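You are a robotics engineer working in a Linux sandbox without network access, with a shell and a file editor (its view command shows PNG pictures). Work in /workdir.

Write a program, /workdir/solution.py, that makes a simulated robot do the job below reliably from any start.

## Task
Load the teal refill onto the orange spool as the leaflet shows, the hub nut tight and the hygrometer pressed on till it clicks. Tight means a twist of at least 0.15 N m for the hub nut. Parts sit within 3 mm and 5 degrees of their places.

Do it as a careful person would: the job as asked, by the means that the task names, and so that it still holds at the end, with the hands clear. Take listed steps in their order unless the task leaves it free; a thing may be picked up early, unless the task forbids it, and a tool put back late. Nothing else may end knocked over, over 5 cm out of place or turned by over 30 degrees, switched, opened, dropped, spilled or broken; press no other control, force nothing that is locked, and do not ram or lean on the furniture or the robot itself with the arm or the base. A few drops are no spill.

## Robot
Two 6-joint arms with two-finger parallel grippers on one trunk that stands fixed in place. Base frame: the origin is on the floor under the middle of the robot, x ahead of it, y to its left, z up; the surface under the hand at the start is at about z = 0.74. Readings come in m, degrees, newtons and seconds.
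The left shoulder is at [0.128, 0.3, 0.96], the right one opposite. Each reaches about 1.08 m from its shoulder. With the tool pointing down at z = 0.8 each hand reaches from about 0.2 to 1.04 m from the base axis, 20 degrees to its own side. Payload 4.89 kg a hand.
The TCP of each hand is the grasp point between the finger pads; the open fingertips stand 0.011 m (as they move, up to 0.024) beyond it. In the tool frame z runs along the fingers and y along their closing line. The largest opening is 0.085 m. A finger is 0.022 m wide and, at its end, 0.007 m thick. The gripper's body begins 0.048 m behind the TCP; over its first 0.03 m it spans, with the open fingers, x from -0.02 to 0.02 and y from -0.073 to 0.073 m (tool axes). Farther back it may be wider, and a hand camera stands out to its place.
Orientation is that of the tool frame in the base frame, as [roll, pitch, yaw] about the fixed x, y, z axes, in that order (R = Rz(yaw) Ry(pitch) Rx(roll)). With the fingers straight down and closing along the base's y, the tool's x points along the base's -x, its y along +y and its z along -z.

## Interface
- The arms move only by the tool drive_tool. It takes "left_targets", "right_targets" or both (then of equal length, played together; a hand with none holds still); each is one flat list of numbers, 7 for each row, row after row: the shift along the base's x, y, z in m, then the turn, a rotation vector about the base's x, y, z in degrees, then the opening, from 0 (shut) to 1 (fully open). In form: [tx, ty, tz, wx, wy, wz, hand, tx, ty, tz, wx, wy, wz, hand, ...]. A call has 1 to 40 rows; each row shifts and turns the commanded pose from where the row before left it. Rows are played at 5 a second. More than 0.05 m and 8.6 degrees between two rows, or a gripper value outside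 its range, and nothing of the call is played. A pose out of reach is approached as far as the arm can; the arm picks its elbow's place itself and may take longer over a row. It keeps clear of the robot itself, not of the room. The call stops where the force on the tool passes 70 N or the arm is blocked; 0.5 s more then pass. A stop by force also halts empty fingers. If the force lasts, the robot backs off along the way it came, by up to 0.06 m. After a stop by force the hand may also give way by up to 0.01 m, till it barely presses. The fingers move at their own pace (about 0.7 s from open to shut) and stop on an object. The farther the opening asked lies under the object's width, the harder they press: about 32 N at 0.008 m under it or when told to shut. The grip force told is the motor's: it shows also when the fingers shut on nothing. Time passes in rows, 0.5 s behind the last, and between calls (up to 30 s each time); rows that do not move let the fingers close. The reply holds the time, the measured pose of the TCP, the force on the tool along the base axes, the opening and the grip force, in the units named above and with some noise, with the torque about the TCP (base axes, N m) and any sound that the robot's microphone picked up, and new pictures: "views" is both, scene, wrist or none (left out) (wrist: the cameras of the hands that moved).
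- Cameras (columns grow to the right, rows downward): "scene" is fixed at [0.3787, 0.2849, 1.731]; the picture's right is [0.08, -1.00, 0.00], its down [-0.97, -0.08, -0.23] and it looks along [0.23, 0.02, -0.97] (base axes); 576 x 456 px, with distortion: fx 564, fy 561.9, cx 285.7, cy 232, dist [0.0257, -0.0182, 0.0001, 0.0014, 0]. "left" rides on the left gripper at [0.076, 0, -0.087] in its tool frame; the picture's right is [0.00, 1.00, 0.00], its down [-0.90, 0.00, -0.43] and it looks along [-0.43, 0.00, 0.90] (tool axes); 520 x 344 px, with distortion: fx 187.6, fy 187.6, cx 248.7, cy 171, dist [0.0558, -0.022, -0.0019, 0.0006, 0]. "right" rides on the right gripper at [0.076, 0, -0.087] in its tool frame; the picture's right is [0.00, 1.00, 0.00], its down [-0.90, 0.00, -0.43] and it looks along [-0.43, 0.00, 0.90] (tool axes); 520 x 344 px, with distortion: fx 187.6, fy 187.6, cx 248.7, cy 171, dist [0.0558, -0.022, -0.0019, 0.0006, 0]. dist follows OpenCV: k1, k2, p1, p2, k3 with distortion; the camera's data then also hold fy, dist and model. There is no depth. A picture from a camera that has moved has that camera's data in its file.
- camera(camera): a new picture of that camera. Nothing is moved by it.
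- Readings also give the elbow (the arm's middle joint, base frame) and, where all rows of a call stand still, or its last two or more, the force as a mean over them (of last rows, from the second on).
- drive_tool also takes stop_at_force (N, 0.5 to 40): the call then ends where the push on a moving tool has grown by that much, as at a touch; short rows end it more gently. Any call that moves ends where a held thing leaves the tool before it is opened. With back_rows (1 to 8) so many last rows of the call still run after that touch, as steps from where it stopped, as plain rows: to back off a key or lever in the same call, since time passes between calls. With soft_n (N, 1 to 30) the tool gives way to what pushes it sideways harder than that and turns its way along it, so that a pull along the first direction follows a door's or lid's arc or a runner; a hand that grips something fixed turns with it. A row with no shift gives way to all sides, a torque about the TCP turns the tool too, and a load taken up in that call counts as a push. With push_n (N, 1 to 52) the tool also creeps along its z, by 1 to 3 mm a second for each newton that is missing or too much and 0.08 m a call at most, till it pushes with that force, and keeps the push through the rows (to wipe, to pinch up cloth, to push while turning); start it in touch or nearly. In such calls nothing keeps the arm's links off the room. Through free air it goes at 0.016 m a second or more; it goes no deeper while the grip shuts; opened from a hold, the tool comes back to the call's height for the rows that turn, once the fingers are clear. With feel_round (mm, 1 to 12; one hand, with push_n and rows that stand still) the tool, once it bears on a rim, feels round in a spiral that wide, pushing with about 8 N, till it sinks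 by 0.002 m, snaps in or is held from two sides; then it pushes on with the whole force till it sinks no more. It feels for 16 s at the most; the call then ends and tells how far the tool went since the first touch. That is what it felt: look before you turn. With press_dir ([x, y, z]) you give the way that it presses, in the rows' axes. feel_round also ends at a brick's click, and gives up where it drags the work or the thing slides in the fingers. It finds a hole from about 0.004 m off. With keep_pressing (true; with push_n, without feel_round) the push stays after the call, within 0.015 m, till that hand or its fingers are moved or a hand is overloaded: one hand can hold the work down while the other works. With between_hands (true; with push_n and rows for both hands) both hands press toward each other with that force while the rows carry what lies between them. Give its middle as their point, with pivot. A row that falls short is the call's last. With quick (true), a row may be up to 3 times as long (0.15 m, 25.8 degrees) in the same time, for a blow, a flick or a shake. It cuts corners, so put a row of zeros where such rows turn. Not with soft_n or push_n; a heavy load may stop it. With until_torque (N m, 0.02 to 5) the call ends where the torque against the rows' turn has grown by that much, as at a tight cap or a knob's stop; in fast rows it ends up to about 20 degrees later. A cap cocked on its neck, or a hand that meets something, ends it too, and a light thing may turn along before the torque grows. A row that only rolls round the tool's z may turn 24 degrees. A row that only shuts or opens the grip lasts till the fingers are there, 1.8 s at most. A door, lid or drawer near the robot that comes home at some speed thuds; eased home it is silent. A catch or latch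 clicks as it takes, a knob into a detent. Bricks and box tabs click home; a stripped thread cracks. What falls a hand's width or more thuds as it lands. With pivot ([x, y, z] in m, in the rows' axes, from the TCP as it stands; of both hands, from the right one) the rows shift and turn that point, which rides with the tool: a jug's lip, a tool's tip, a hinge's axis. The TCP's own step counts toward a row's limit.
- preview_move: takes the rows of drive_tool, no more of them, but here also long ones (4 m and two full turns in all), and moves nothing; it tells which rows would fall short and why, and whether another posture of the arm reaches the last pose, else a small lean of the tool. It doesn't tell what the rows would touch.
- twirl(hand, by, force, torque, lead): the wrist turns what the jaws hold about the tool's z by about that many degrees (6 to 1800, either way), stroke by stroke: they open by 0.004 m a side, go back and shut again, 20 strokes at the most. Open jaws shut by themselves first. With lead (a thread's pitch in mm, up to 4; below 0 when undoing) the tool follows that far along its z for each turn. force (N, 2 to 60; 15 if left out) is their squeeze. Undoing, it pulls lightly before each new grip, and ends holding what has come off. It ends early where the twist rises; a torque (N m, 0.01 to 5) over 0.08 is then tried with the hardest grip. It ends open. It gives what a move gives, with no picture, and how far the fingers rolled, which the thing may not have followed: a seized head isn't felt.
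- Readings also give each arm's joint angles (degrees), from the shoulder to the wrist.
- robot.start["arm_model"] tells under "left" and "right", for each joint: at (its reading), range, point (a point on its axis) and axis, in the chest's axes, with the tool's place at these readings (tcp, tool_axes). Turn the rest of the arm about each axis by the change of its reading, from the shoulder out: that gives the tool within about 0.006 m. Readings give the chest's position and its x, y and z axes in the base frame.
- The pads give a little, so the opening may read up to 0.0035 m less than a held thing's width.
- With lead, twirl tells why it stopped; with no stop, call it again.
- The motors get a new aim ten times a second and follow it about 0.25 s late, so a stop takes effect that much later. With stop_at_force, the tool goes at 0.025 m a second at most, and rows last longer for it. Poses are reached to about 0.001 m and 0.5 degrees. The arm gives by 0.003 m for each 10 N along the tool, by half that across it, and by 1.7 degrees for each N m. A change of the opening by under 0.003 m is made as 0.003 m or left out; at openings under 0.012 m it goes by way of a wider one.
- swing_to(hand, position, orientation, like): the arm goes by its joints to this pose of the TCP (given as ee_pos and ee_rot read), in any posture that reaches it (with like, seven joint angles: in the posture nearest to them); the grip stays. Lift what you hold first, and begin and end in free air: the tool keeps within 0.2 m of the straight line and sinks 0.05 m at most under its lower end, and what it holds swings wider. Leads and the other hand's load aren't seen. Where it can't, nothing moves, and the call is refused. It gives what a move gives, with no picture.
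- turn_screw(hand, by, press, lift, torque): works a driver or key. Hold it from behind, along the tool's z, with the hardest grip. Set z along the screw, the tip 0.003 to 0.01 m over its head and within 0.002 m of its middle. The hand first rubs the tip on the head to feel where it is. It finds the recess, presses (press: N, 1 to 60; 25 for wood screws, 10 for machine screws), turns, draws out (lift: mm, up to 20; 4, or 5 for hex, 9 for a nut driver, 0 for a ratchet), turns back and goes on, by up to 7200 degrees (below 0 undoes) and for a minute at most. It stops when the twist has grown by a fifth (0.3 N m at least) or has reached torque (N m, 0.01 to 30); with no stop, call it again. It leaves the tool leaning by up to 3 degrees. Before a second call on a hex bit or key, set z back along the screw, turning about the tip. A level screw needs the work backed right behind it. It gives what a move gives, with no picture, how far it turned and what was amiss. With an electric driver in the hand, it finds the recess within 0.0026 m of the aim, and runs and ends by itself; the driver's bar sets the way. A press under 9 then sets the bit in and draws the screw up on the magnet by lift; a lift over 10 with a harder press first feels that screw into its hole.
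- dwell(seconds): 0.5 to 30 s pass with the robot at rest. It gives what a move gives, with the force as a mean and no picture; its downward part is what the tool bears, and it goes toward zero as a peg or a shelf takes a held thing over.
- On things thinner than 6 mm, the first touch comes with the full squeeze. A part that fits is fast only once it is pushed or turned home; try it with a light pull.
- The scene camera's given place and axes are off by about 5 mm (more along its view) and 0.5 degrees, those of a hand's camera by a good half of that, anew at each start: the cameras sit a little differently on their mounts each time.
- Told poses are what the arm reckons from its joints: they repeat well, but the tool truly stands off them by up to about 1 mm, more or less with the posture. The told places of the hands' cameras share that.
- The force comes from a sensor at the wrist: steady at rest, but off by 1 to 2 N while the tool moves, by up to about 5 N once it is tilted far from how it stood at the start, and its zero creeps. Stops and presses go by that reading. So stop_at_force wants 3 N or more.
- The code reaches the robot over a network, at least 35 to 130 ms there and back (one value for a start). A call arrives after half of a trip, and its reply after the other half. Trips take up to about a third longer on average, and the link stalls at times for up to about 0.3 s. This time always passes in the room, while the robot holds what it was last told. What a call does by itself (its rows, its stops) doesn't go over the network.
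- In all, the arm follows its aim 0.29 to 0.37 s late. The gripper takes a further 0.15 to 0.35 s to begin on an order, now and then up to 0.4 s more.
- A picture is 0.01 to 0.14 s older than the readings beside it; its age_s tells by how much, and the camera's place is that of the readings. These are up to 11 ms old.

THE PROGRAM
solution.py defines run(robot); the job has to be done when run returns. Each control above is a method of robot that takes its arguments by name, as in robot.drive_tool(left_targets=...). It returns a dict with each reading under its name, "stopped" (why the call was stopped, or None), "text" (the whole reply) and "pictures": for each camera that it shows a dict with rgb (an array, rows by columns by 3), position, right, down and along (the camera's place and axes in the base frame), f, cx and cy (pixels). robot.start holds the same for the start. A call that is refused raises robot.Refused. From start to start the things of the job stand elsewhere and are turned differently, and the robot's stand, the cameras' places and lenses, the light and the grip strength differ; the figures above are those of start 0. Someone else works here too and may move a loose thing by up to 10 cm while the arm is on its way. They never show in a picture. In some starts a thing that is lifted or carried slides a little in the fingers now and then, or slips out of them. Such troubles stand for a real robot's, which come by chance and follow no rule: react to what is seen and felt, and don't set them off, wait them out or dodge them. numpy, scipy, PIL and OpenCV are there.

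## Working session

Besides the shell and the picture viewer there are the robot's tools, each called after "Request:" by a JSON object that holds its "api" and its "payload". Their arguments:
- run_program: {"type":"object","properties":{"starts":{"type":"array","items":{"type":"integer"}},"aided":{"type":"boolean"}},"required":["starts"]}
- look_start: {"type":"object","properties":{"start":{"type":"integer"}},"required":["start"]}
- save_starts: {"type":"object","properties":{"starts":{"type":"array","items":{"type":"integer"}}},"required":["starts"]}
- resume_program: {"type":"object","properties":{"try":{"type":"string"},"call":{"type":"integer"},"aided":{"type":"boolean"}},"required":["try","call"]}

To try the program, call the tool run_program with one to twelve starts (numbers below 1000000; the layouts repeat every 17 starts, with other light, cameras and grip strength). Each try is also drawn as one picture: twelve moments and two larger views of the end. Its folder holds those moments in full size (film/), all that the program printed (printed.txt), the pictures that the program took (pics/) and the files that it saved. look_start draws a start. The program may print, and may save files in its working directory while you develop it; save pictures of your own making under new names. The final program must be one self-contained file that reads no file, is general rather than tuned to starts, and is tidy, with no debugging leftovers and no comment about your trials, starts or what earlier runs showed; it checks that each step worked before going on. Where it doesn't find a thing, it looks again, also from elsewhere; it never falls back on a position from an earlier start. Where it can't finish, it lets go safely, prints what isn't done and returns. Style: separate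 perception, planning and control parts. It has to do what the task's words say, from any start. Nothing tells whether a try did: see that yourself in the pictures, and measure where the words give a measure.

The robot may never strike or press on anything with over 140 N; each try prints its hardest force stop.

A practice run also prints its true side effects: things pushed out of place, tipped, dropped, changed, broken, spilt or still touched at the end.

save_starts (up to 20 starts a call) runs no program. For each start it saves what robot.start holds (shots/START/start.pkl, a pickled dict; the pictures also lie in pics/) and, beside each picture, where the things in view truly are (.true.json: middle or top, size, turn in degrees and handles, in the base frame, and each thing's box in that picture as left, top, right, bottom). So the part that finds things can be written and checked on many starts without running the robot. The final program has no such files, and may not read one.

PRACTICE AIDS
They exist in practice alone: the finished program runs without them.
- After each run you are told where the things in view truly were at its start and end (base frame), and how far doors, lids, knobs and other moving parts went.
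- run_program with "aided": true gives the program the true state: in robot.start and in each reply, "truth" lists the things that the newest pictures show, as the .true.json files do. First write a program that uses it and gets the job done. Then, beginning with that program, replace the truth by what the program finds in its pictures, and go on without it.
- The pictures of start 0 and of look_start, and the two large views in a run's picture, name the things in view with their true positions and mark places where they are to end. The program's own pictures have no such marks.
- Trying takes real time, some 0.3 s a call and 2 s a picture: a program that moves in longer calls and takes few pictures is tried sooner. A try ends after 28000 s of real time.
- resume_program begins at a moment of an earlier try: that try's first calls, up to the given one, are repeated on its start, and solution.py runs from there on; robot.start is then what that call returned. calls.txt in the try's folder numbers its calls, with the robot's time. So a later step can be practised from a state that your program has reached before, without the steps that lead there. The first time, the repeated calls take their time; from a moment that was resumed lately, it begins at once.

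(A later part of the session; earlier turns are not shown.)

Request:
{"api": "run_program", "payload": {"starts": [299,300,301,302,303,304,305,306,308,309,310,314]}}

```text
start 299: the program ran to its end; ended at 393 s after 158 calls; force stops 0; side effects: none; picture: runs/039_start299/film.png
truly, at the start (base frame, m): lower spool half middle [0.557, 0.303, 0.784], turned 141.0 degrees; filament refill middle [0.524, 0.488, 0.769], turned 83.0 degrees; upper spool half middle [0.71, 0.559, 0.759], turned 117.0 degrees; desiccant pod middle [0.777, 0.152, 0.782], turned -3.0 degrees; hub nut middle [0.762, 0.237, 0.755], turned 0.0 degrees; hygrometer middle [0.765, 0.371, 0.757], turned 135.0 degrees; axis driver middle [0.57, 0.074, 0.766], turned 90.0 degrees; extruder driver middle [0.628, 0.074, 0.766], turned -90.0 degrees; extruder driver middle [0.57, 0.13, 0.766], turned -90.0 degrees; axis driver middle [0.628, 0.13, 0.766], turned 90.0 degrees; axis driver middle [0.686, 0.074, 0.766], turned -90.0 degrees; control board middle [0.576, -0.102, 0.776], turned -90.0 degrees; axis driver middle [0.686, 0.13, 0.766], turned -90.0 degrees; electronics board middle [0.618, -0.102, 0.749], turned -90.0 degrees; fan bridge middle [0.7, -0.102, 0.755], turned -90.0 degrees; control board leaflet middle [0.852, -0.102, 0.873], turned -90.0 degrees
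truly, at the end (base frame, m): lower spool half middle [0.557, 0.299, 0.784], turned 139.0 degrees; filament refill middle [0.558, 0.299, 0.773], turned 69.0 degrees; upper spool half middle [0.558, 0.298, 0.798], turned 67.0 degrees; desiccant pod middle [0.558, 0.299, 0.795], turned 76.0 degrees; hub nut middle [0.557, 0.299, 0.815], turned -43.0 degrees; hygrometer middle [0.558, 0.299, 0.839], turned 142.0 degrees; spool board middle [0.653, 0.42, 0.744], turned -90.0 degrees; extruder driver middle [0.57, 0.13, 0.766], turned -90.0 degrees; axis driver middle [0.628, 0.13, 0.766], turned 90.0 degrees; computer module middle [0.56, -0.274, 0.765], turned -90.0 degrees; axis driver middle [0.686, 0.13, 0.766], turned -90.0 degrees; radio module middle [0.56, -0.348, 0.763], turned -90.0 degrees; axis driver middle [0.57, 0.074, 0.766], turned 90.0 degrees; extruder driver middle [0.628, 0.074, 0.766], turned -90.0 degrees; blade fuse middle [0.62, -0.252, 0.761], turned -90.0 degrees; blade fuse middle [0.62, -0.307, 0.761], turned -90.0 degrees
mount the upper spool half: the upper spool half has moved
The spool is loaded.

start 300: the program ran to its end; ended at 336 s after 148 calls; force stops 0; side effects: none; picture: runs/039_start300/film.png
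truly, at the start (base frame, m): lower spool half middle [0.495, 0.263, 0.784], turned -2.0 degrees; filament refill middle [0.494, 0.48, 0.769], turned 7.0 degrees; upper spool half middle [0.677, 0.532, 0.759], turned -90.0 degrees; desiccant pod middle [0.73, 0.299, 0.791], turned -120.0 degrees; hub nut middle [0.675, 0.398, 0.755], turned -90.0 degrees; hygrometer middle [0.673, 0.332, 0.757], turned 83.0 degrees; extruder driver middle [0.578, 0.074, 0.766], turned -90.0 degrees; axis driver middle [0.52, 0.074, 0.766], turned 90.0 degrees; axis driver middle [0.636, 0.074, 0.766], turned -90.0 degrees; axis driver middle [0.578, 0.13, 0.766], turned 90.0 degrees; extruder driver middle [0.52, 0.13, 0.766], turned -90.0 degrees; axis driver middle [0.636, 0.13, 0.766], turned -90.0 degrees; control board middle [0.526, -0.102, 0.776], turned -90.0 degrees; electronics board middle [0.568, -0.102, 0.749], turned -90.0 degrees; fan bridge middle [0.65, -0.102, 0.755], turned -90.0 degrees; control board leaflet middle [0.802, -0.102, 0.873], turned -90.0 degrees
truly, at the end (base frame, m): lower spool half middle [0.499, 0.26, 0.784], turned -19.0 degrees; filament refill middle [0.499, 0.259, 0.773], turned -3.0 degrees; upper spool half middle [0.5, 0.26, 0.798], turned 161.0 degrees; desiccant pod middle [0.499, 0.26, 0.795], turned -122.0 degrees; hub nut middle [0.499, 0.26, 0.815], turned -119.0 degrees; hygrometer middle [0.499, 0.26, 0.839], turned 76.0 degrees; spool board middle [0.603, 0.42, 0.744], turned -90.0 degrees; computer module middle [0.51, -0.274, 0.765], turned -90.0 degrees; extruder driver middle [0.52, 0.13, 0.766], turned -90.0 degrees; axis driver middle [0.578, 0.13, 0.766], turned 90.0 degrees; radio module middle [0.51, -0.348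, 0.763], turned -90.0 degrees; blade fuse middle [0.57, -0.252, 0.761], turned -90.0 degrees; axis driver middle [0.636, 0.13, 0.766], turned -90.0 degrees; blade fuse middle [0.57, -0.307, 0.761], turned -90.0 degrees; axis driver middle [0.52, 0.074, 0.766], turned 90.0 degrees; extruder driver middle [0.578, 0.074, 0.766], turned -90.0 degrees
The spool is loaded.

start 301: the program ran to its end; ended at 350 s after 147 calls; force stops 0; side effects: none; picture: runs/039_start301/film.png
truly, at the start (base frame, m): lower spool half middle [0.671, 0.223, 0.784], turned -4.0 degrees; filament refill middle [0.659, 0.409, 0.769], turned -93.0 degrees; upper spool half middle [0.829, 0.482, 0.759], turned -90.0 degrees; desiccant pod middle [0.886, 0.192, 0.791], turned -14.0 degrees; hub nut middle [0.827, 0.348, 0.755], turned -90.0 degrees; hygrometer middle [0.861, 0.274, 0.757], turned 37.0 degrees; axis driver middle [0.67, 0.024, 0.766], turned 90.0 degrees; extruder driver middle [0.67, 0.08, 0.766], turned -90.0 degrees; extruder driver middle [0.728, 0.024, 0.766], turned -90.0 degrees; control board middle [0.676, -0.152, 0.776], turned -90.0 degrees; axis driver middle [0.728, 0.08, 0.766], turned 90.0 degrees; electronics board middle [0.718, -0.152, 0.749], turned -90.0 degrees; axis driver middle [0.786, 0.024, 0.766], turned -90.0 degrees; axis driver middle [0.786, 0.08, 0.766], turned -90.0 degrees; fan bridge middle [0.8, -0.152, 0.755], turned -90.0 degrees; computer module middle [0.66, -0.324, 0.765], turned -90.0 degrees
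truly, at the end (base frame, m): lower spool half middle [0.676, 0.225, 0.784], turned -8.0 degrees; filament refill middle [0.676, 0.225, 0.773], turned -118.0 degrees; upper spool half middle [0.676, 0.225, 0.798], turned -151.0 degrees; desiccant pod middle [0.675, 0.225, 0.795], turned -1.0 degrees; hub nut middle [0.676, 0.225, 0.815], turned -145.0 degrees; hygrometer middle [0.675, 0.225, 0.839], turned 33.0 degrees; spool board middle [0.756, 0.369, 0.744], turned -90.0 degrees; extruder driver middle [0.67, 0.08, 0.766], turned -90.0 degrees; axis driver middle [0.728, 0.08, 0.766], turned 90.0 degrees; axis driver middle [0.786, 0.08, 0.766], turned -90.0 degrees; axis driver middle [0.67, 0.024, 0.766], turned 90.0 degrees; extruder driver middle [0.728, 0.024, 0.766], turned -90.0 degrees; axis driver middle [0.786, 0.024, 0.766], turned -90.0 degrees; computer module middle [0.66, -0.324, 0.765], turned -90.0 degrees; spool leaflet middle [1.022, 0.37, 0.873], turned -90.0 degrees; radio module middle [0.66, -0.398, 0.763], turned -90.0 degrees
The spool is loaded.

start 302: the program ran to its end; ended at 359 s after 162 calls; force stops 0; side effects: none; picture: runs/039_start302/film.png
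truly, at the start (base frame, m): lower spool half middle [0.538, 0.256, 0.784], turned 4.0 degrees; filament refill middle [0.517, 0.437, 0.769], turned -69.0 degrees; upper spool half middle [0.696, 0.477, 0.759], turned -88.0 degrees; desiccant pod middle [0.706, 0.171, 0.791], turned 40.0 degrees; hub nut middle [0.721, 0.343, 0.755], turned -18.0 degrees; hygrometer middle [0.72, 0.261, 0.757], turned -88.0 degrees; extruder driver middle [0.57, 0.08, 0.766], turned -90.0 degrees; axis driver middle [0.57, 0.024, 0.766], turned 90.0 degrees; axis driver middle [0.628, 0.08, 0.766], turned 90.0 degrees; extruder driver middle [0.628, 0.024, 0.766], turned -90.0 degrees; axis driver middle [0.686, 0.08, 0.766], turned -90.0 degrees; axis driver middle [0.686, 0.024, 0.766], turned -90.0 degrees; spool board middle [0.625, 0.363, 0.744], turned -88.0 degrees; control board middle [0.576, -0.152, 0.776], turned -90.0 degrees; electronics board middle [0.618, -0.152, 0.749], turned -90.0 degrees
truly, at the end (base frame, m): lower spool half middle [0.543, 0.255, 0.784], turned -2.0 degrees; filament refill middle [0.543, 0.255, 0.773], turned -76.0 degrees; upper spool half middle [0.543, 0.255, 0.798], turned -146.0 degrees; desiccant pod middle [0.543, 0.255, 0.795], turned 37.0 degrees; hub nut middle [0.543, 0.255, 0.815], turned -150.0 degrees; hygrometer middle [0.543, 0.255, 0.839], turned -92.0 degrees; spool board middle [0.625, 0.363, 0.744], turned -88.0 degrees; extruder driver middle [0.57, 0.08, 0.766], turned -90.0 degrees; axis driver middle [0.628, 0.08, 0.766], turned 90.0 degrees; computer module middle [0.56, -0.324, 0.765], turned -90.0 degrees; axis driver middle [0.686, 0.08, 0.766], turned -90.0 degrees; axis driver middle [0.57, 0.024, 0.766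], turned 90.0 degrees; extruder driver middle [0.628, 0.024, 0.766], turned -90.0 degrees; control board middle [0.576, -0.152, 0.776], turned -90.0 degrees; radio module middle [0.56, -0.398, 0.763], turned -90.0 degrees; blade fuse middle [0.62, -0.302, 0.761], turned -90.0 degrees
mount the hub nut: the hub nut has moved
The spool is loaded.

start 303: the program ran to its end; ended at 417 s after 180 calls; force stops 0; side effects: none; picture: runs/039_start303/film.png
truly, at the start (base frame, m): lower spool half middle [0.407, 0.354, 0.783], turned 25.0 degrees; filament refill middle [0.453, 0.585, 0.769], turned -115.0 degrees; upper spool half middle [0.648, 0.577, 0.759], turned -90.0 degrees; desiccant pod middle [0.716, 0.275, 0.791], turned -71.0 degrees; hub nut middle [0.564, 0.414, 0.755], turned 56.0 degrees; hygrometer middle [0.57, 0.281, 0.757], turned 144.0 degrees; control board middle [0.576, -0.052, 0.776], turned -90.0 degrees; axis driver middle [0.57, 0.124, 0.766], turned 90.0 degrees; electronics board middle [0.618, -0.052, 0.749], turned -90.0 degrees; extruder driver middle [0.628, 0.124, 0.766], turned -90.0 degrees; axis driver middle [0.686, 0.124, 0.766], turned -90.0 degrees; fan bridge middle [0.7, -0.052, 0.755], turned -90.0 degrees; extruder driver middle [0.57, 0.18, 0.766], turned -90.0 degrees; axis driver middle [0.628, 0.18, 0.766], turned 90.0 degrees; axis driver middle [0.686, 0.18, 0.766], turned -90.0 degrees; blade fuse middle [0.62, -0.202, 0.761], turned -90.0 degrees
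truly, at the end (base frame, m): lower spool half middle [0.458, 0.365, 0.784], turned 21.0 degrees; filament refill middle [0.459, 0.365, 0.773], turned -106.0 degrees; upper spool half middle [0.458, 0.365, 0.798], turned -160.0 degrees; hub nut middle [0.458, 0.365, 0.815], turned -4.0 degrees; hygrometer middle [0.458, 0.365, 0.839], turned 134.0 degrees; spool board middle [0.574, 0.464, 0.744], turned -90.0 degrees; extruder driver middle [0.57, 0.18, 0.766], turned -90.0 degrees; computer module middle [0.56, -0.224, 0.765], turned -90.0 degrees; radio module middle [0.56, -0.298, 0.763], turned -90.0 degrees; axis driver middle [0.628, 0.18, 0.766], turned 90.0 degrees; axis driver middle [0.57, 0.124, 0.766], turned 90.0 degrees; blade fuse middle [0.62, -0.257, 0.761], turned -90.0 degrees; blade fuse middle [0.62, -0.202, 0.761], turned -90.0 degrees; blower middle [0.578, -0.397, 0.764], turned -90.0 degrees; axis driver middle [0.686, 0.18, 0.766], turned -90.0 degrees; extruder driver middle [0.628, 0.124, 0.766], turned -90.0 degrees
mount the upper spool half: stopped in row 7 (left hand): the held thing left the tool; the commanded pose is now the measured one
The spool is loaded.

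start 304: the program ran to its end; ended at 365 s after 147 calls; force stops 0; side effects: none; picture: runs/039_start304/film.png
truly, at the start (base frame, m): lower spool half middle [0.532, 0.269, 0.784], turned -86.0 degrees; filament refill middle [0.507, 0.464, 0.769], turned -110.0 degrees; upper spool half middle [0.727, 0.482, 0.759], turned -90.0 degrees; desiccant pod middle [0.737, 0.168, 0.791], turned 154.0 degrees; hub nut middle [0.725, 0.348, 0.755], turned -90.0 degrees; hygrometer middle [0.776, 0.279, 0.757], turned -59.0 degrees; extruder driver middle [0.57, 0.08, 0.766], turned -90.0 degrees; axis driver middle [0.57, 0.024, 0.766], turned 90.0 degrees; axis driver middle [0.628, 0.08, 0.766], turned 90.0 degrees; extruder driver middle [0.628, 0.024, 0.766], turned -90.0 degrees; axis driver middle [0.686, 0.08, 0.766], turned -90.0 degrees; axis driver middle [0.686, 0.024, 0.766], turned -90.0 degrees; control board middle [0.576, -0.152, 0.776], turned -90.0 degrees; electronics board middle [0.618, -0.152, 0.749], turned -90.0 degrees
truly, at the end (base frame, m): lower spool half middle [0.535, 0.269, 0.784], turned -90.0 degrees; filament refill middle [0.535, 0.268, 0.773], turned -142.0 degrees; upper spool half middle [0.535, 0.268, 0.798], turned -162.0 degrees; desiccant pod middle [0.535, 0.269, 0.795], turned 160.0 degrees; hub nut middle [0.535, 0.269, 0.815], turned -148.0 degrees; hygrometer middle [0.535, 0.269, 0.839], turned -66.0 degrees; spool board middle [0.653, 0.37, 0.744], turned -90.0 degrees; extruder driver middle [0.57, 0.08, 0.766], turned -90.0 degrees; axis driver middle [0.628, 0.08, 0.766], turned 90.0 degrees; computer module middle [0.56, -0.324, 0.765], turned -90.0 degrees; axis driver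 middle [0.686, 0.08, 0.766], turned -90.0 degrees; axis driver middle [0.57, 0.024, 0.766], turned 90.0 degrees; extruder driver middle [0.628, 0.024, 0.766], turned -90.0 degrees; control board middle [0.576, -0.152, 0.776], turned -90.0 degrees; radio module middle [0.56, -0.398, 0.763], turned -90.0 degrees; blade fuse middle [0.62, -0.302, 0.761], turned -90.0 degrees
The spool is loaded.

start 305: the program ran to its end; ended at 356 s after 148 calls; force stops 0; side effects: none; picture: runs/039_start305/film.png
truly, at the start (base frame, m): lower spool half middle [0.587, 0.245, 0.784], turned -90.0 degrees; filament refill middle [0.531, 0.493, 0.769], turned -35.0 degrees; upper spool half middle [0.727, 0.482, 0.759], turned -90.0 degrees; desiccant pod middle [0.706, 0.167, 0.791], turned 39.0 degrees; hub nut middle [0.725, 0.348, 0.755], turned -90.0 degrees; hygrometer middle [0.757, 0.276, 0.757], turned 51.0 degrees; extruder driver middle [0.57, 0.08, 0.766], turned -90.0 degrees; axis driver middle [0.57, 0.024, 0.766], turned 90.0 degrees; axis driver middle [0.628, 0.08, 0.766], turned 90.0 degrees; extruder driver middle [0.628, 0.024, 0.766], turned -90.0 degrees; axis driver middle [0.686, 0.08, 0.766], turned -90.0 degrees; axis driver middle [0.686, 0.024, 0.766], turned -90.0 degrees; control board middle [0.576, -0.152, 0.776], turned -90.0 degrees; spool board middle [0.653, 0.37, 0.744], turned -90.0 degrees; electronics board middle [0.618, -0.152, 0.749], turned -90.0 degrees; fan bridge middle [0.7, -0.152, 0.755], turned -90.0 degrees
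truly, at the end (base frame, m): lower spool half middle [0.593, 0.24, 0.784], turned -88.0 degrees; filament refill middle [0.594, 0.24, 0.773], turned 19.0 degrees; upper spool half middle [0.594, 0.24, 0.798], turned -160.0 degrees; desiccant pod middle [0.593, 0.241, 0.795], turned 51.0 degrees; hub nut middle [0.593, 0.24, 0.815], turned -140.0 degrees; hygrometer middle [0.593, 0.241, 0.839], turned 46.0 degrees; spool board middle [0.653, 0.37, 0.744], turned -90.0 degrees; extruder driver middle [0.57, 0.08, 0.766], turned -90.0 degrees; axis driver middle [0.628, 0.08, 0.766], turned 90.0 degrees; computer module middle [0.56, -0.324, 0.765], turned -90.0 degrees; axis driver middle [0.686, 0.08, 0.766], turned -90.0 degrees; axis driver middle [0.57, 0.024, 0.766], turned 90.0 degrees; extruder driver middle [0.628, 0.024, 0.766], turned -90.0 degrees; control board middle [0.576, -0.152, 0.776], turned -90.0 degrees; radio module middle [0.56, -0.398, 0.763], turned -90.0 degrees; blade fuse middle [0.62, -0.302, 0.761], turned -90.0 degrees
The spool is loaded.

start 306: the program ran to its end; ended at 418 s after 174 calls; force stops 0; side effects: none; picture: runs/039_start306/film.png
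truly, at the start (base frame, m): lower spool half middle [0.586, 0.221, 0.784], turned 91.0 degrees; filament refill middle [0.48, 0.409, 0.767], turned -12.0 degrees; upper spool half middle [0.727, 0.482, 0.759], turned -90.0 degrees; desiccant pod middle [0.779, 0.1, 0.755], turned -179.0 degrees; hub nut middle [0.725, 0.348, 0.755], turned -90.0 degrees; hygrometer middle [0.787, 0.346, 0.757], turned -178.0 degrees; extruder driver middle [0.57, 0.08, 0.766], turned -90.0 degrees; axis driver middle [0.57, 0.024, 0.766], turned 90.0 degrees; axis driver middle [0.628, 0.08, 0.766], turned 90.0 degrees; extruder driver middle [0.628, 0.024, 0.766], turned -90.0 degrees; axis driver middle [0.686, 0.08, 0.766], turned -90.0 degrees; axis driver middle [0.686, 0.024, 0.766], turned -90.0 degrees; control board middle [0.576, -0.152, 0.776], turned -90.0 degrees; electronics board middle [0.618, -0.152, 0.749], turned -90.0 degrees; fan bridge middle [0.7, -0.152, 0.755], turned -90.0 degrees; spool board middle [0.653, 0.37, 0.744], turned -90.0 degrees
truly, at the end (base frame, m): lower spool half middle [0.59, 0.218, 0.784], turned 80.0 degrees; filament refill middle [0.59, 0.218, 0.773], turned -29.0 degrees; upper spool half middle [0.59, 0.218, 0.798], turned -172.0 degrees; desiccant pod middle [0.589, 0.218, 0.795], turned -100.0 degrees; hub nut middle [0.59, 0.218, 0.815], turned -157.0 degrees; hygrometer middle [0.589, 0.218, 0.839], turned -178.0 degrees; spool board middle [0.653, 0.37, 0.744], turned -90.0 degrees; extruder driver middle [0.57, 0.08, 0.766], turned -90.0 degrees; axis driver middle [0.628, 0.08, 0.766], turned 90.0 degrees; computer module middle [0.56, -0.324, 0.765], turned -90.0 degrees; axis driver middle [0.686, 0.08, 0.766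], turned -90.0 degrees; axis driver middle [0.57, 0.024, 0.766], turned 90.0 degrees; extruder driver middle [0.628, 0.024, 0.766], turned -90.0 degrees; control board middle [0.576, -0.152, 0.776], turned -90.0 degrees; radio module middle [0.56, -0.398, 0.763], turned -90.0 degrees; blade fuse middle [0.62, -0.302, 0.761], turned -90.0 degrees
The spool is loaded.

start 308: the program ran to its end; ended at 484 s after 198 calls; force stops 0; side effects: none; picture: runs/039_start308/film.png
truly, at the start (base frame, m): lower spool half middle [0.459, 0.259, 0.784], turned -106.0 degrees; filament refill middle [0.473, 0.454, 0.769], turned 114.0 degrees; upper spool half middle [0.677, 0.482, 0.759], turned -90.0 degrees; desiccant pod middle [0.575, 0.222, 0.791], turned 3.0 degrees; hub nut middle [0.675, 0.348, 0.755], turned -90.0 degrees; hygrometer middle [0.688, 0.161, 0.756], turned 97.0 degrees; axis driver middle [0.52, 0.024, 0.766], turned 90.0 degrees; extruder driver middle [0.52, 0.08, 0.766], turned -90.0 degrees; extruder driver middle [0.578, 0.024, 0.766], turned -90.0 degrees; axis driver middle [0.578, 0.08, 0.766], turned 90.0 degrees; axis driver middle [0.636, 0.024, 0.766], turned -90.0 degrees; axis driver middle [0.636, 0.08, 0.766], turned -90.0 degrees; control board middle [0.526, -0.152, 0.776], turned -90.0 degrees; electronics board middle [0.568, -0.152, 0.749], turned -90.0 degrees; fan bridge middle [0.65, -0.152, 0.755], turned -90.0 degrees; spool board middle [0.603, 0.37, 0.744], turned -90.0 degrees
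truly, at the end (base frame, m): lower spool half middle [0.554, 0.323, 0.784], turned -107.0 degrees; filament refill middle [0.554, 0.323, 0.773], turned 107.0 degrees; upper spool half middle [0.554, 0.323, 0.798], turned -180.0 degrees; desiccant pod middle [0.554, 0.323, 0.795], turned 10.0 degrees; hub nut middle [0.554, 0.323, 0.815], turned -151.0 degrees; hygrometer middle [0.554, 0.323, 0.839], turned 176.0 degrees; spool board middle [0.603, 0.37, 0.744], turned -90.0 degrees; extruder driver middle [0.52, 0.08, 0.766], turned -90.0 degrees; computer module middle [0.51, -0.324, 0.765], turned -90.0 degrees; axis driver middle [0.578, 0.08, 0.766], turned 90.0 degrees; axis driver middle [0.636, 0.08, 0.766], turned -90.0 degrees; blade fuse middle [0.57, -0.302, 0.761], turned -90.0 degrees; control board middle [0.526, -0.152, 0.776], turned -90.0 degrees; radio module middle [0.51, -0.398, 0.763], turned -90.0 degrees; axis driver middle [0.52, 0.024, 0.766], turned 90.0 degrees; blade fuse middle [0.57, -0.357, 0.761], turned -90.0 degrees
set up the lower spool half: stopped in row 5 (left hand): the held thing left the tool; the commanded pose is now the measured one
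mount the upper spool half: stopped in row 7 (left hand): the held thing left the tool; the commanded pose is now the measured one
The spool is loaded.

start 309: the program ran to its end; ended at 340 s after 148 calls; force stops 0; side effects: none; picture: runs/039_start309/film.png
truly, at the start (base frame, m): lower spool half middle [0.425, 0.219, 0.784], turned -2.0 degrees; filament refill middle [0.432, 0.417, 0.769], turned -109.0 degrees; upper spool half middle [0.63, 0.49, 0.759], turned 55.0 degrees; desiccant pod middle [0.656, 0.174, 0.791], turned 2.0 degrees; hub nut middle [0.626, 0.335, 0.755], turned -95.0 degrees; hygrometer middle [0.602, 0.263, 0.757], turned 107.0 degrees; extruder driver middle [0.578, 0.024, 0.766], turned -90.0 degrees; axis driver middle [0.52, 0.024, 0.766], turned 90.0 degrees; axis driver middle [0.578, 0.08, 0.766], turned 90.0 degrees; extruder driver middle [0.52, 0.08, 0.766], turned -90.0 degrees; spool board middle [0.557, 0.364, 0.744], turned -95.0 degrees; axis driver middle [0.636, 0.024, 0.766], turned -90.0 degrees; axis driver middle [0.636, 0.08, 0.766], turned -90.0 degrees; control board middle [0.526, -0.152, 0.776], turned -90.0 degrees; electronics board middle [0.568, -0.152, 0.749], turned -90.0 degrees; fan bridge middle [0.65, -0.152, 0.755], turned -90.0 degrees
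truly, at the end (base frame, m): lower spool half middle [0.429, 0.217, 0.784], turned -13.0 degrees; filament refill middle [0.429, 0.216, 0.773], turned -121.0 degrees; upper spool half middle [0.429, 0.217, 0.798], turned -12.0 degrees; desiccant pod middle [0.428, 0.217, 0.795], turned 3.0 degrees; hub nut middle [0.429, 0.217, 0.815], turned -163.0 degrees; hygrometer middle [0.428, 0.217, 0.839], turned 107.0 degrees; spool board middle [0.557, 0.364, 0.744], turned -95.0 degrees; computer module middle [0.51, -0.324, 0.765], turned -90.0 degrees; extruder driver middle [0.52, 0.08, 0.766], turned -90.0 degrees; axis driver middle [0.578, 0.08, 0.766], turned 90.0 degrees; blade fuse middle [0.57, -0.302, 0.761], turned -90.0 degrees; control board middle [0.526, -0.152, 0.776], turned -90.0 degrees; radio module middle [0.51, -0.398, 0.763], turned -90.0 degrees; blade fuse middle [0.57, -0.357, 0.761], turned -90.0 degrees; axis driver middle [0.52, 0.024, 0.766], turned 90.0 degrees; axis driver middle [0.636, 0.08, 0.766], turned -90.0 degrees
The spool is loaded.

start 310: the program ran to its end; ended at 332 s after 144 calls; force stops 0; side effects: none; picture: runs/039_start310/film.png
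truly, at the start (base frame, m): lower spool half middle [0.511, 0.25, 0.784], turned -153.0 degrees; filament refill middle [0.541, 0.419, 0.769], turned -91.0 degrees; upper spool half middle [0.706, 0.472, 0.759], turned -92.0 degrees; desiccant pod middle [0.695, 0.276, 0.791], turned -120.0 degrees; hub nut middle [0.682, 0.346, 0.755], turned 8.0 degrees; hygrometer middle [0.762, 0.189, 0.757], turned 178.0 degrees; axis driver middle [0.57, 0.024, 0.766], turned 90.0 degrees; extruder driver middle [0.628, 0.024, 0.766], turned -90.0 degrees; extruder driver middle [0.57, 0.08, 0.766], turned -90.0 degrees; axis driver middle [0.628, 0.08, 0.766], turned 90.0 degrees; axis driver middle [0.686, 0.024, 0.766], turned -90.0 degrees; axis driver middle [0.686, 0.08, 0.766], turned -90.0 degrees; control board middle [0.576, -0.152, 0.776], turned -90.0 degrees; electronics board middle [0.618, -0.152, 0.749], turned -90.0 degrees; fan bridge middle [0.7, -0.152, 0.755], turned -90.0 degrees; control board leaflet middle [0.852, -0.152, 0.873], turned -90.0 degrees
truly, at the end (base frame, m): lower spool half middle [0.515, 0.273, 0.784], turned -155.0 degrees; filament refill middle [0.515, 0.272, 0.773], turned -116.0 degrees; upper spool half middle [0.515, 0.272, 0.798], turned -149.0 degrees; desiccant pod middle [0.515, 0.272, 0.795], turned -123.0 degrees; hub nut middle [0.515, 0.273, 0.815], turned -2.0 degrees; hygrometer middle [0.515, 0.272, 0.839], turned 179.0 degrees; spool board middle [0.628, 0.363, 0.744], turned -92.0 degrees; extruder driver middle [0.57, 0.08, 0.766], turned -90.0 degrees; axis driver middle [0.628, 0.08, 0.766], turned 90.0 degrees; computer module middle [0.56, -0.324, 0.765], turned -90.0 degrees; axis driver middle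 [0.686, 0.08, 0.766], turned -90.0 degrees; axis driver middle [0.57, 0.024, 0.766], turned 90.0 degrees; control board middle [0.576, -0.152, 0.776], turned -90.0 degrees; radio module middle [0.56, -0.398, 0.763], turned -90.0 degrees; extruder driver middle [0.628, 0.024, 0.766], turned -90.0 degrees; blade fuse middle [0.62, -0.302, 0.761], turned -90.0 degrees
mount the upper spool half: stopped in row 4 (left hand): the held thing left the tool; the commanded pose is now the measured one
The spool is loaded.

start 314: the program ran to its end; ended at 447 s after 173 calls; force stops 0; side effects: none; picture: runs/039_start314/film.png
truly, at the start (base frame, m): lower spool half middle [0.585, 0.244, 0.784], turned -92.0 degrees; filament refill middle [0.514, 0.419, 0.769], turned 46.0 degrees; upper spool half middle [0.732, 0.477, 0.759], turned -92.0 degrees; desiccant pod middle [0.791, 0.098, 0.757], turned 0.0 degrees; hub nut middle [0.752, 0.347, 0.755], turned -155.0 degrees; hygrometer middle [0.706, 0.244, 0.757], turned -163.0 degrees; axis driver middle [0.57, 0.024, 0.766], turned 90.0 degrees; extruder driver middle [0.628, 0.024, 0.766], turned -90.0 degrees; extruder driver middle [0.57, 0.08, 0.766], turned -90.0 degrees; axis driver middle [0.628, 0.08, 0.766], turned 90.0 degrees; axis driver middle [0.686, 0.024, 0.766], turned -90.0 degrees; axis driver middle [0.686, 0.08, 0.766], turned -90.0 degrees; control board middle [0.576, -0.152, 0.776], turned -90.0 degrees; electronics board middle [0.618, -0.152, 0.749], turned -90.0 degrees; fan bridge middle [0.7, -0.152, 0.755], turned -90.0 degrees; control board leaflet middle [0.852, -0.152, 0.873], turned -90.0 degrees
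truly, at the end (base frame, m): lower spool half middle [0.585, 0.246, 0.784], turned -95.0 degrees; filament refill middle [0.585, 0.246, 0.773], turned 48.0 degrees; upper spool half middle [0.585, 0.246, 0.798], turned -23.0 degrees; desiccant pod middle [0.585, 0.246, 0.795], turned 91.0 degrees; hub nut middle [0.585, 0.246, 0.815], turned 148.0 degrees; hygrometer middle [0.585, 0.246, 0.839], turned -155.0 degrees; spool board middle [0.655, 0.367, 0.744], turned -92.0 degrees; extruder driver middle [0.57, 0.08, 0.766], turned -90.0 degrees; axis driver middle [0.628, 0.08, 0.766], turned 90.0 degrees; computer module middle [0.56, -0.324, 0.765], turned -90.0 degrees; axis driver middle [0.686, 0.08, 0.766], turned -90.0 degrees; axis driver middle [0.57, 0.024, 0.766], turned 90.0 degrees; extruder driver middle [0.628, 0.024, 0.766], turned -90.0 degrees; control board middle [0.576, -0.152, 0.776], turned -90.0 degrees; radio module middle [0.56, -0.398, 0.763], turned -90.0 degrees; blade fuse middle [0.62, -0.302, 0.761], turned -90.0 degrees
The spool is loaded.
```

```bash
cd /workdir && cmp solution.py final_v2.py && echo "identical to the tested build" && python3 -m py_compile solution.py && echo compiles && wc -l solution.py && echo "--- imports" && grep -nE '^(import|from) ' solution.py && echo "--- file access / leftovers" && (grep -nE 'open\(|pickle|np\.load|imread|imwrite|truth|DEV|TODO' solution.py || echo none)
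```

```text
identical to the tested build
compiles
1957 solution.py
--- imports
9:import copy
10:import functools
11:import itertools
12:import re
13:from dataclasses import dataclass, field, replace
15:import cv2
16:import numpy as np
17:from scipy import ndimage
18:from scipy.spatial.transform import Rotation
--- file access / leftovers
none
```

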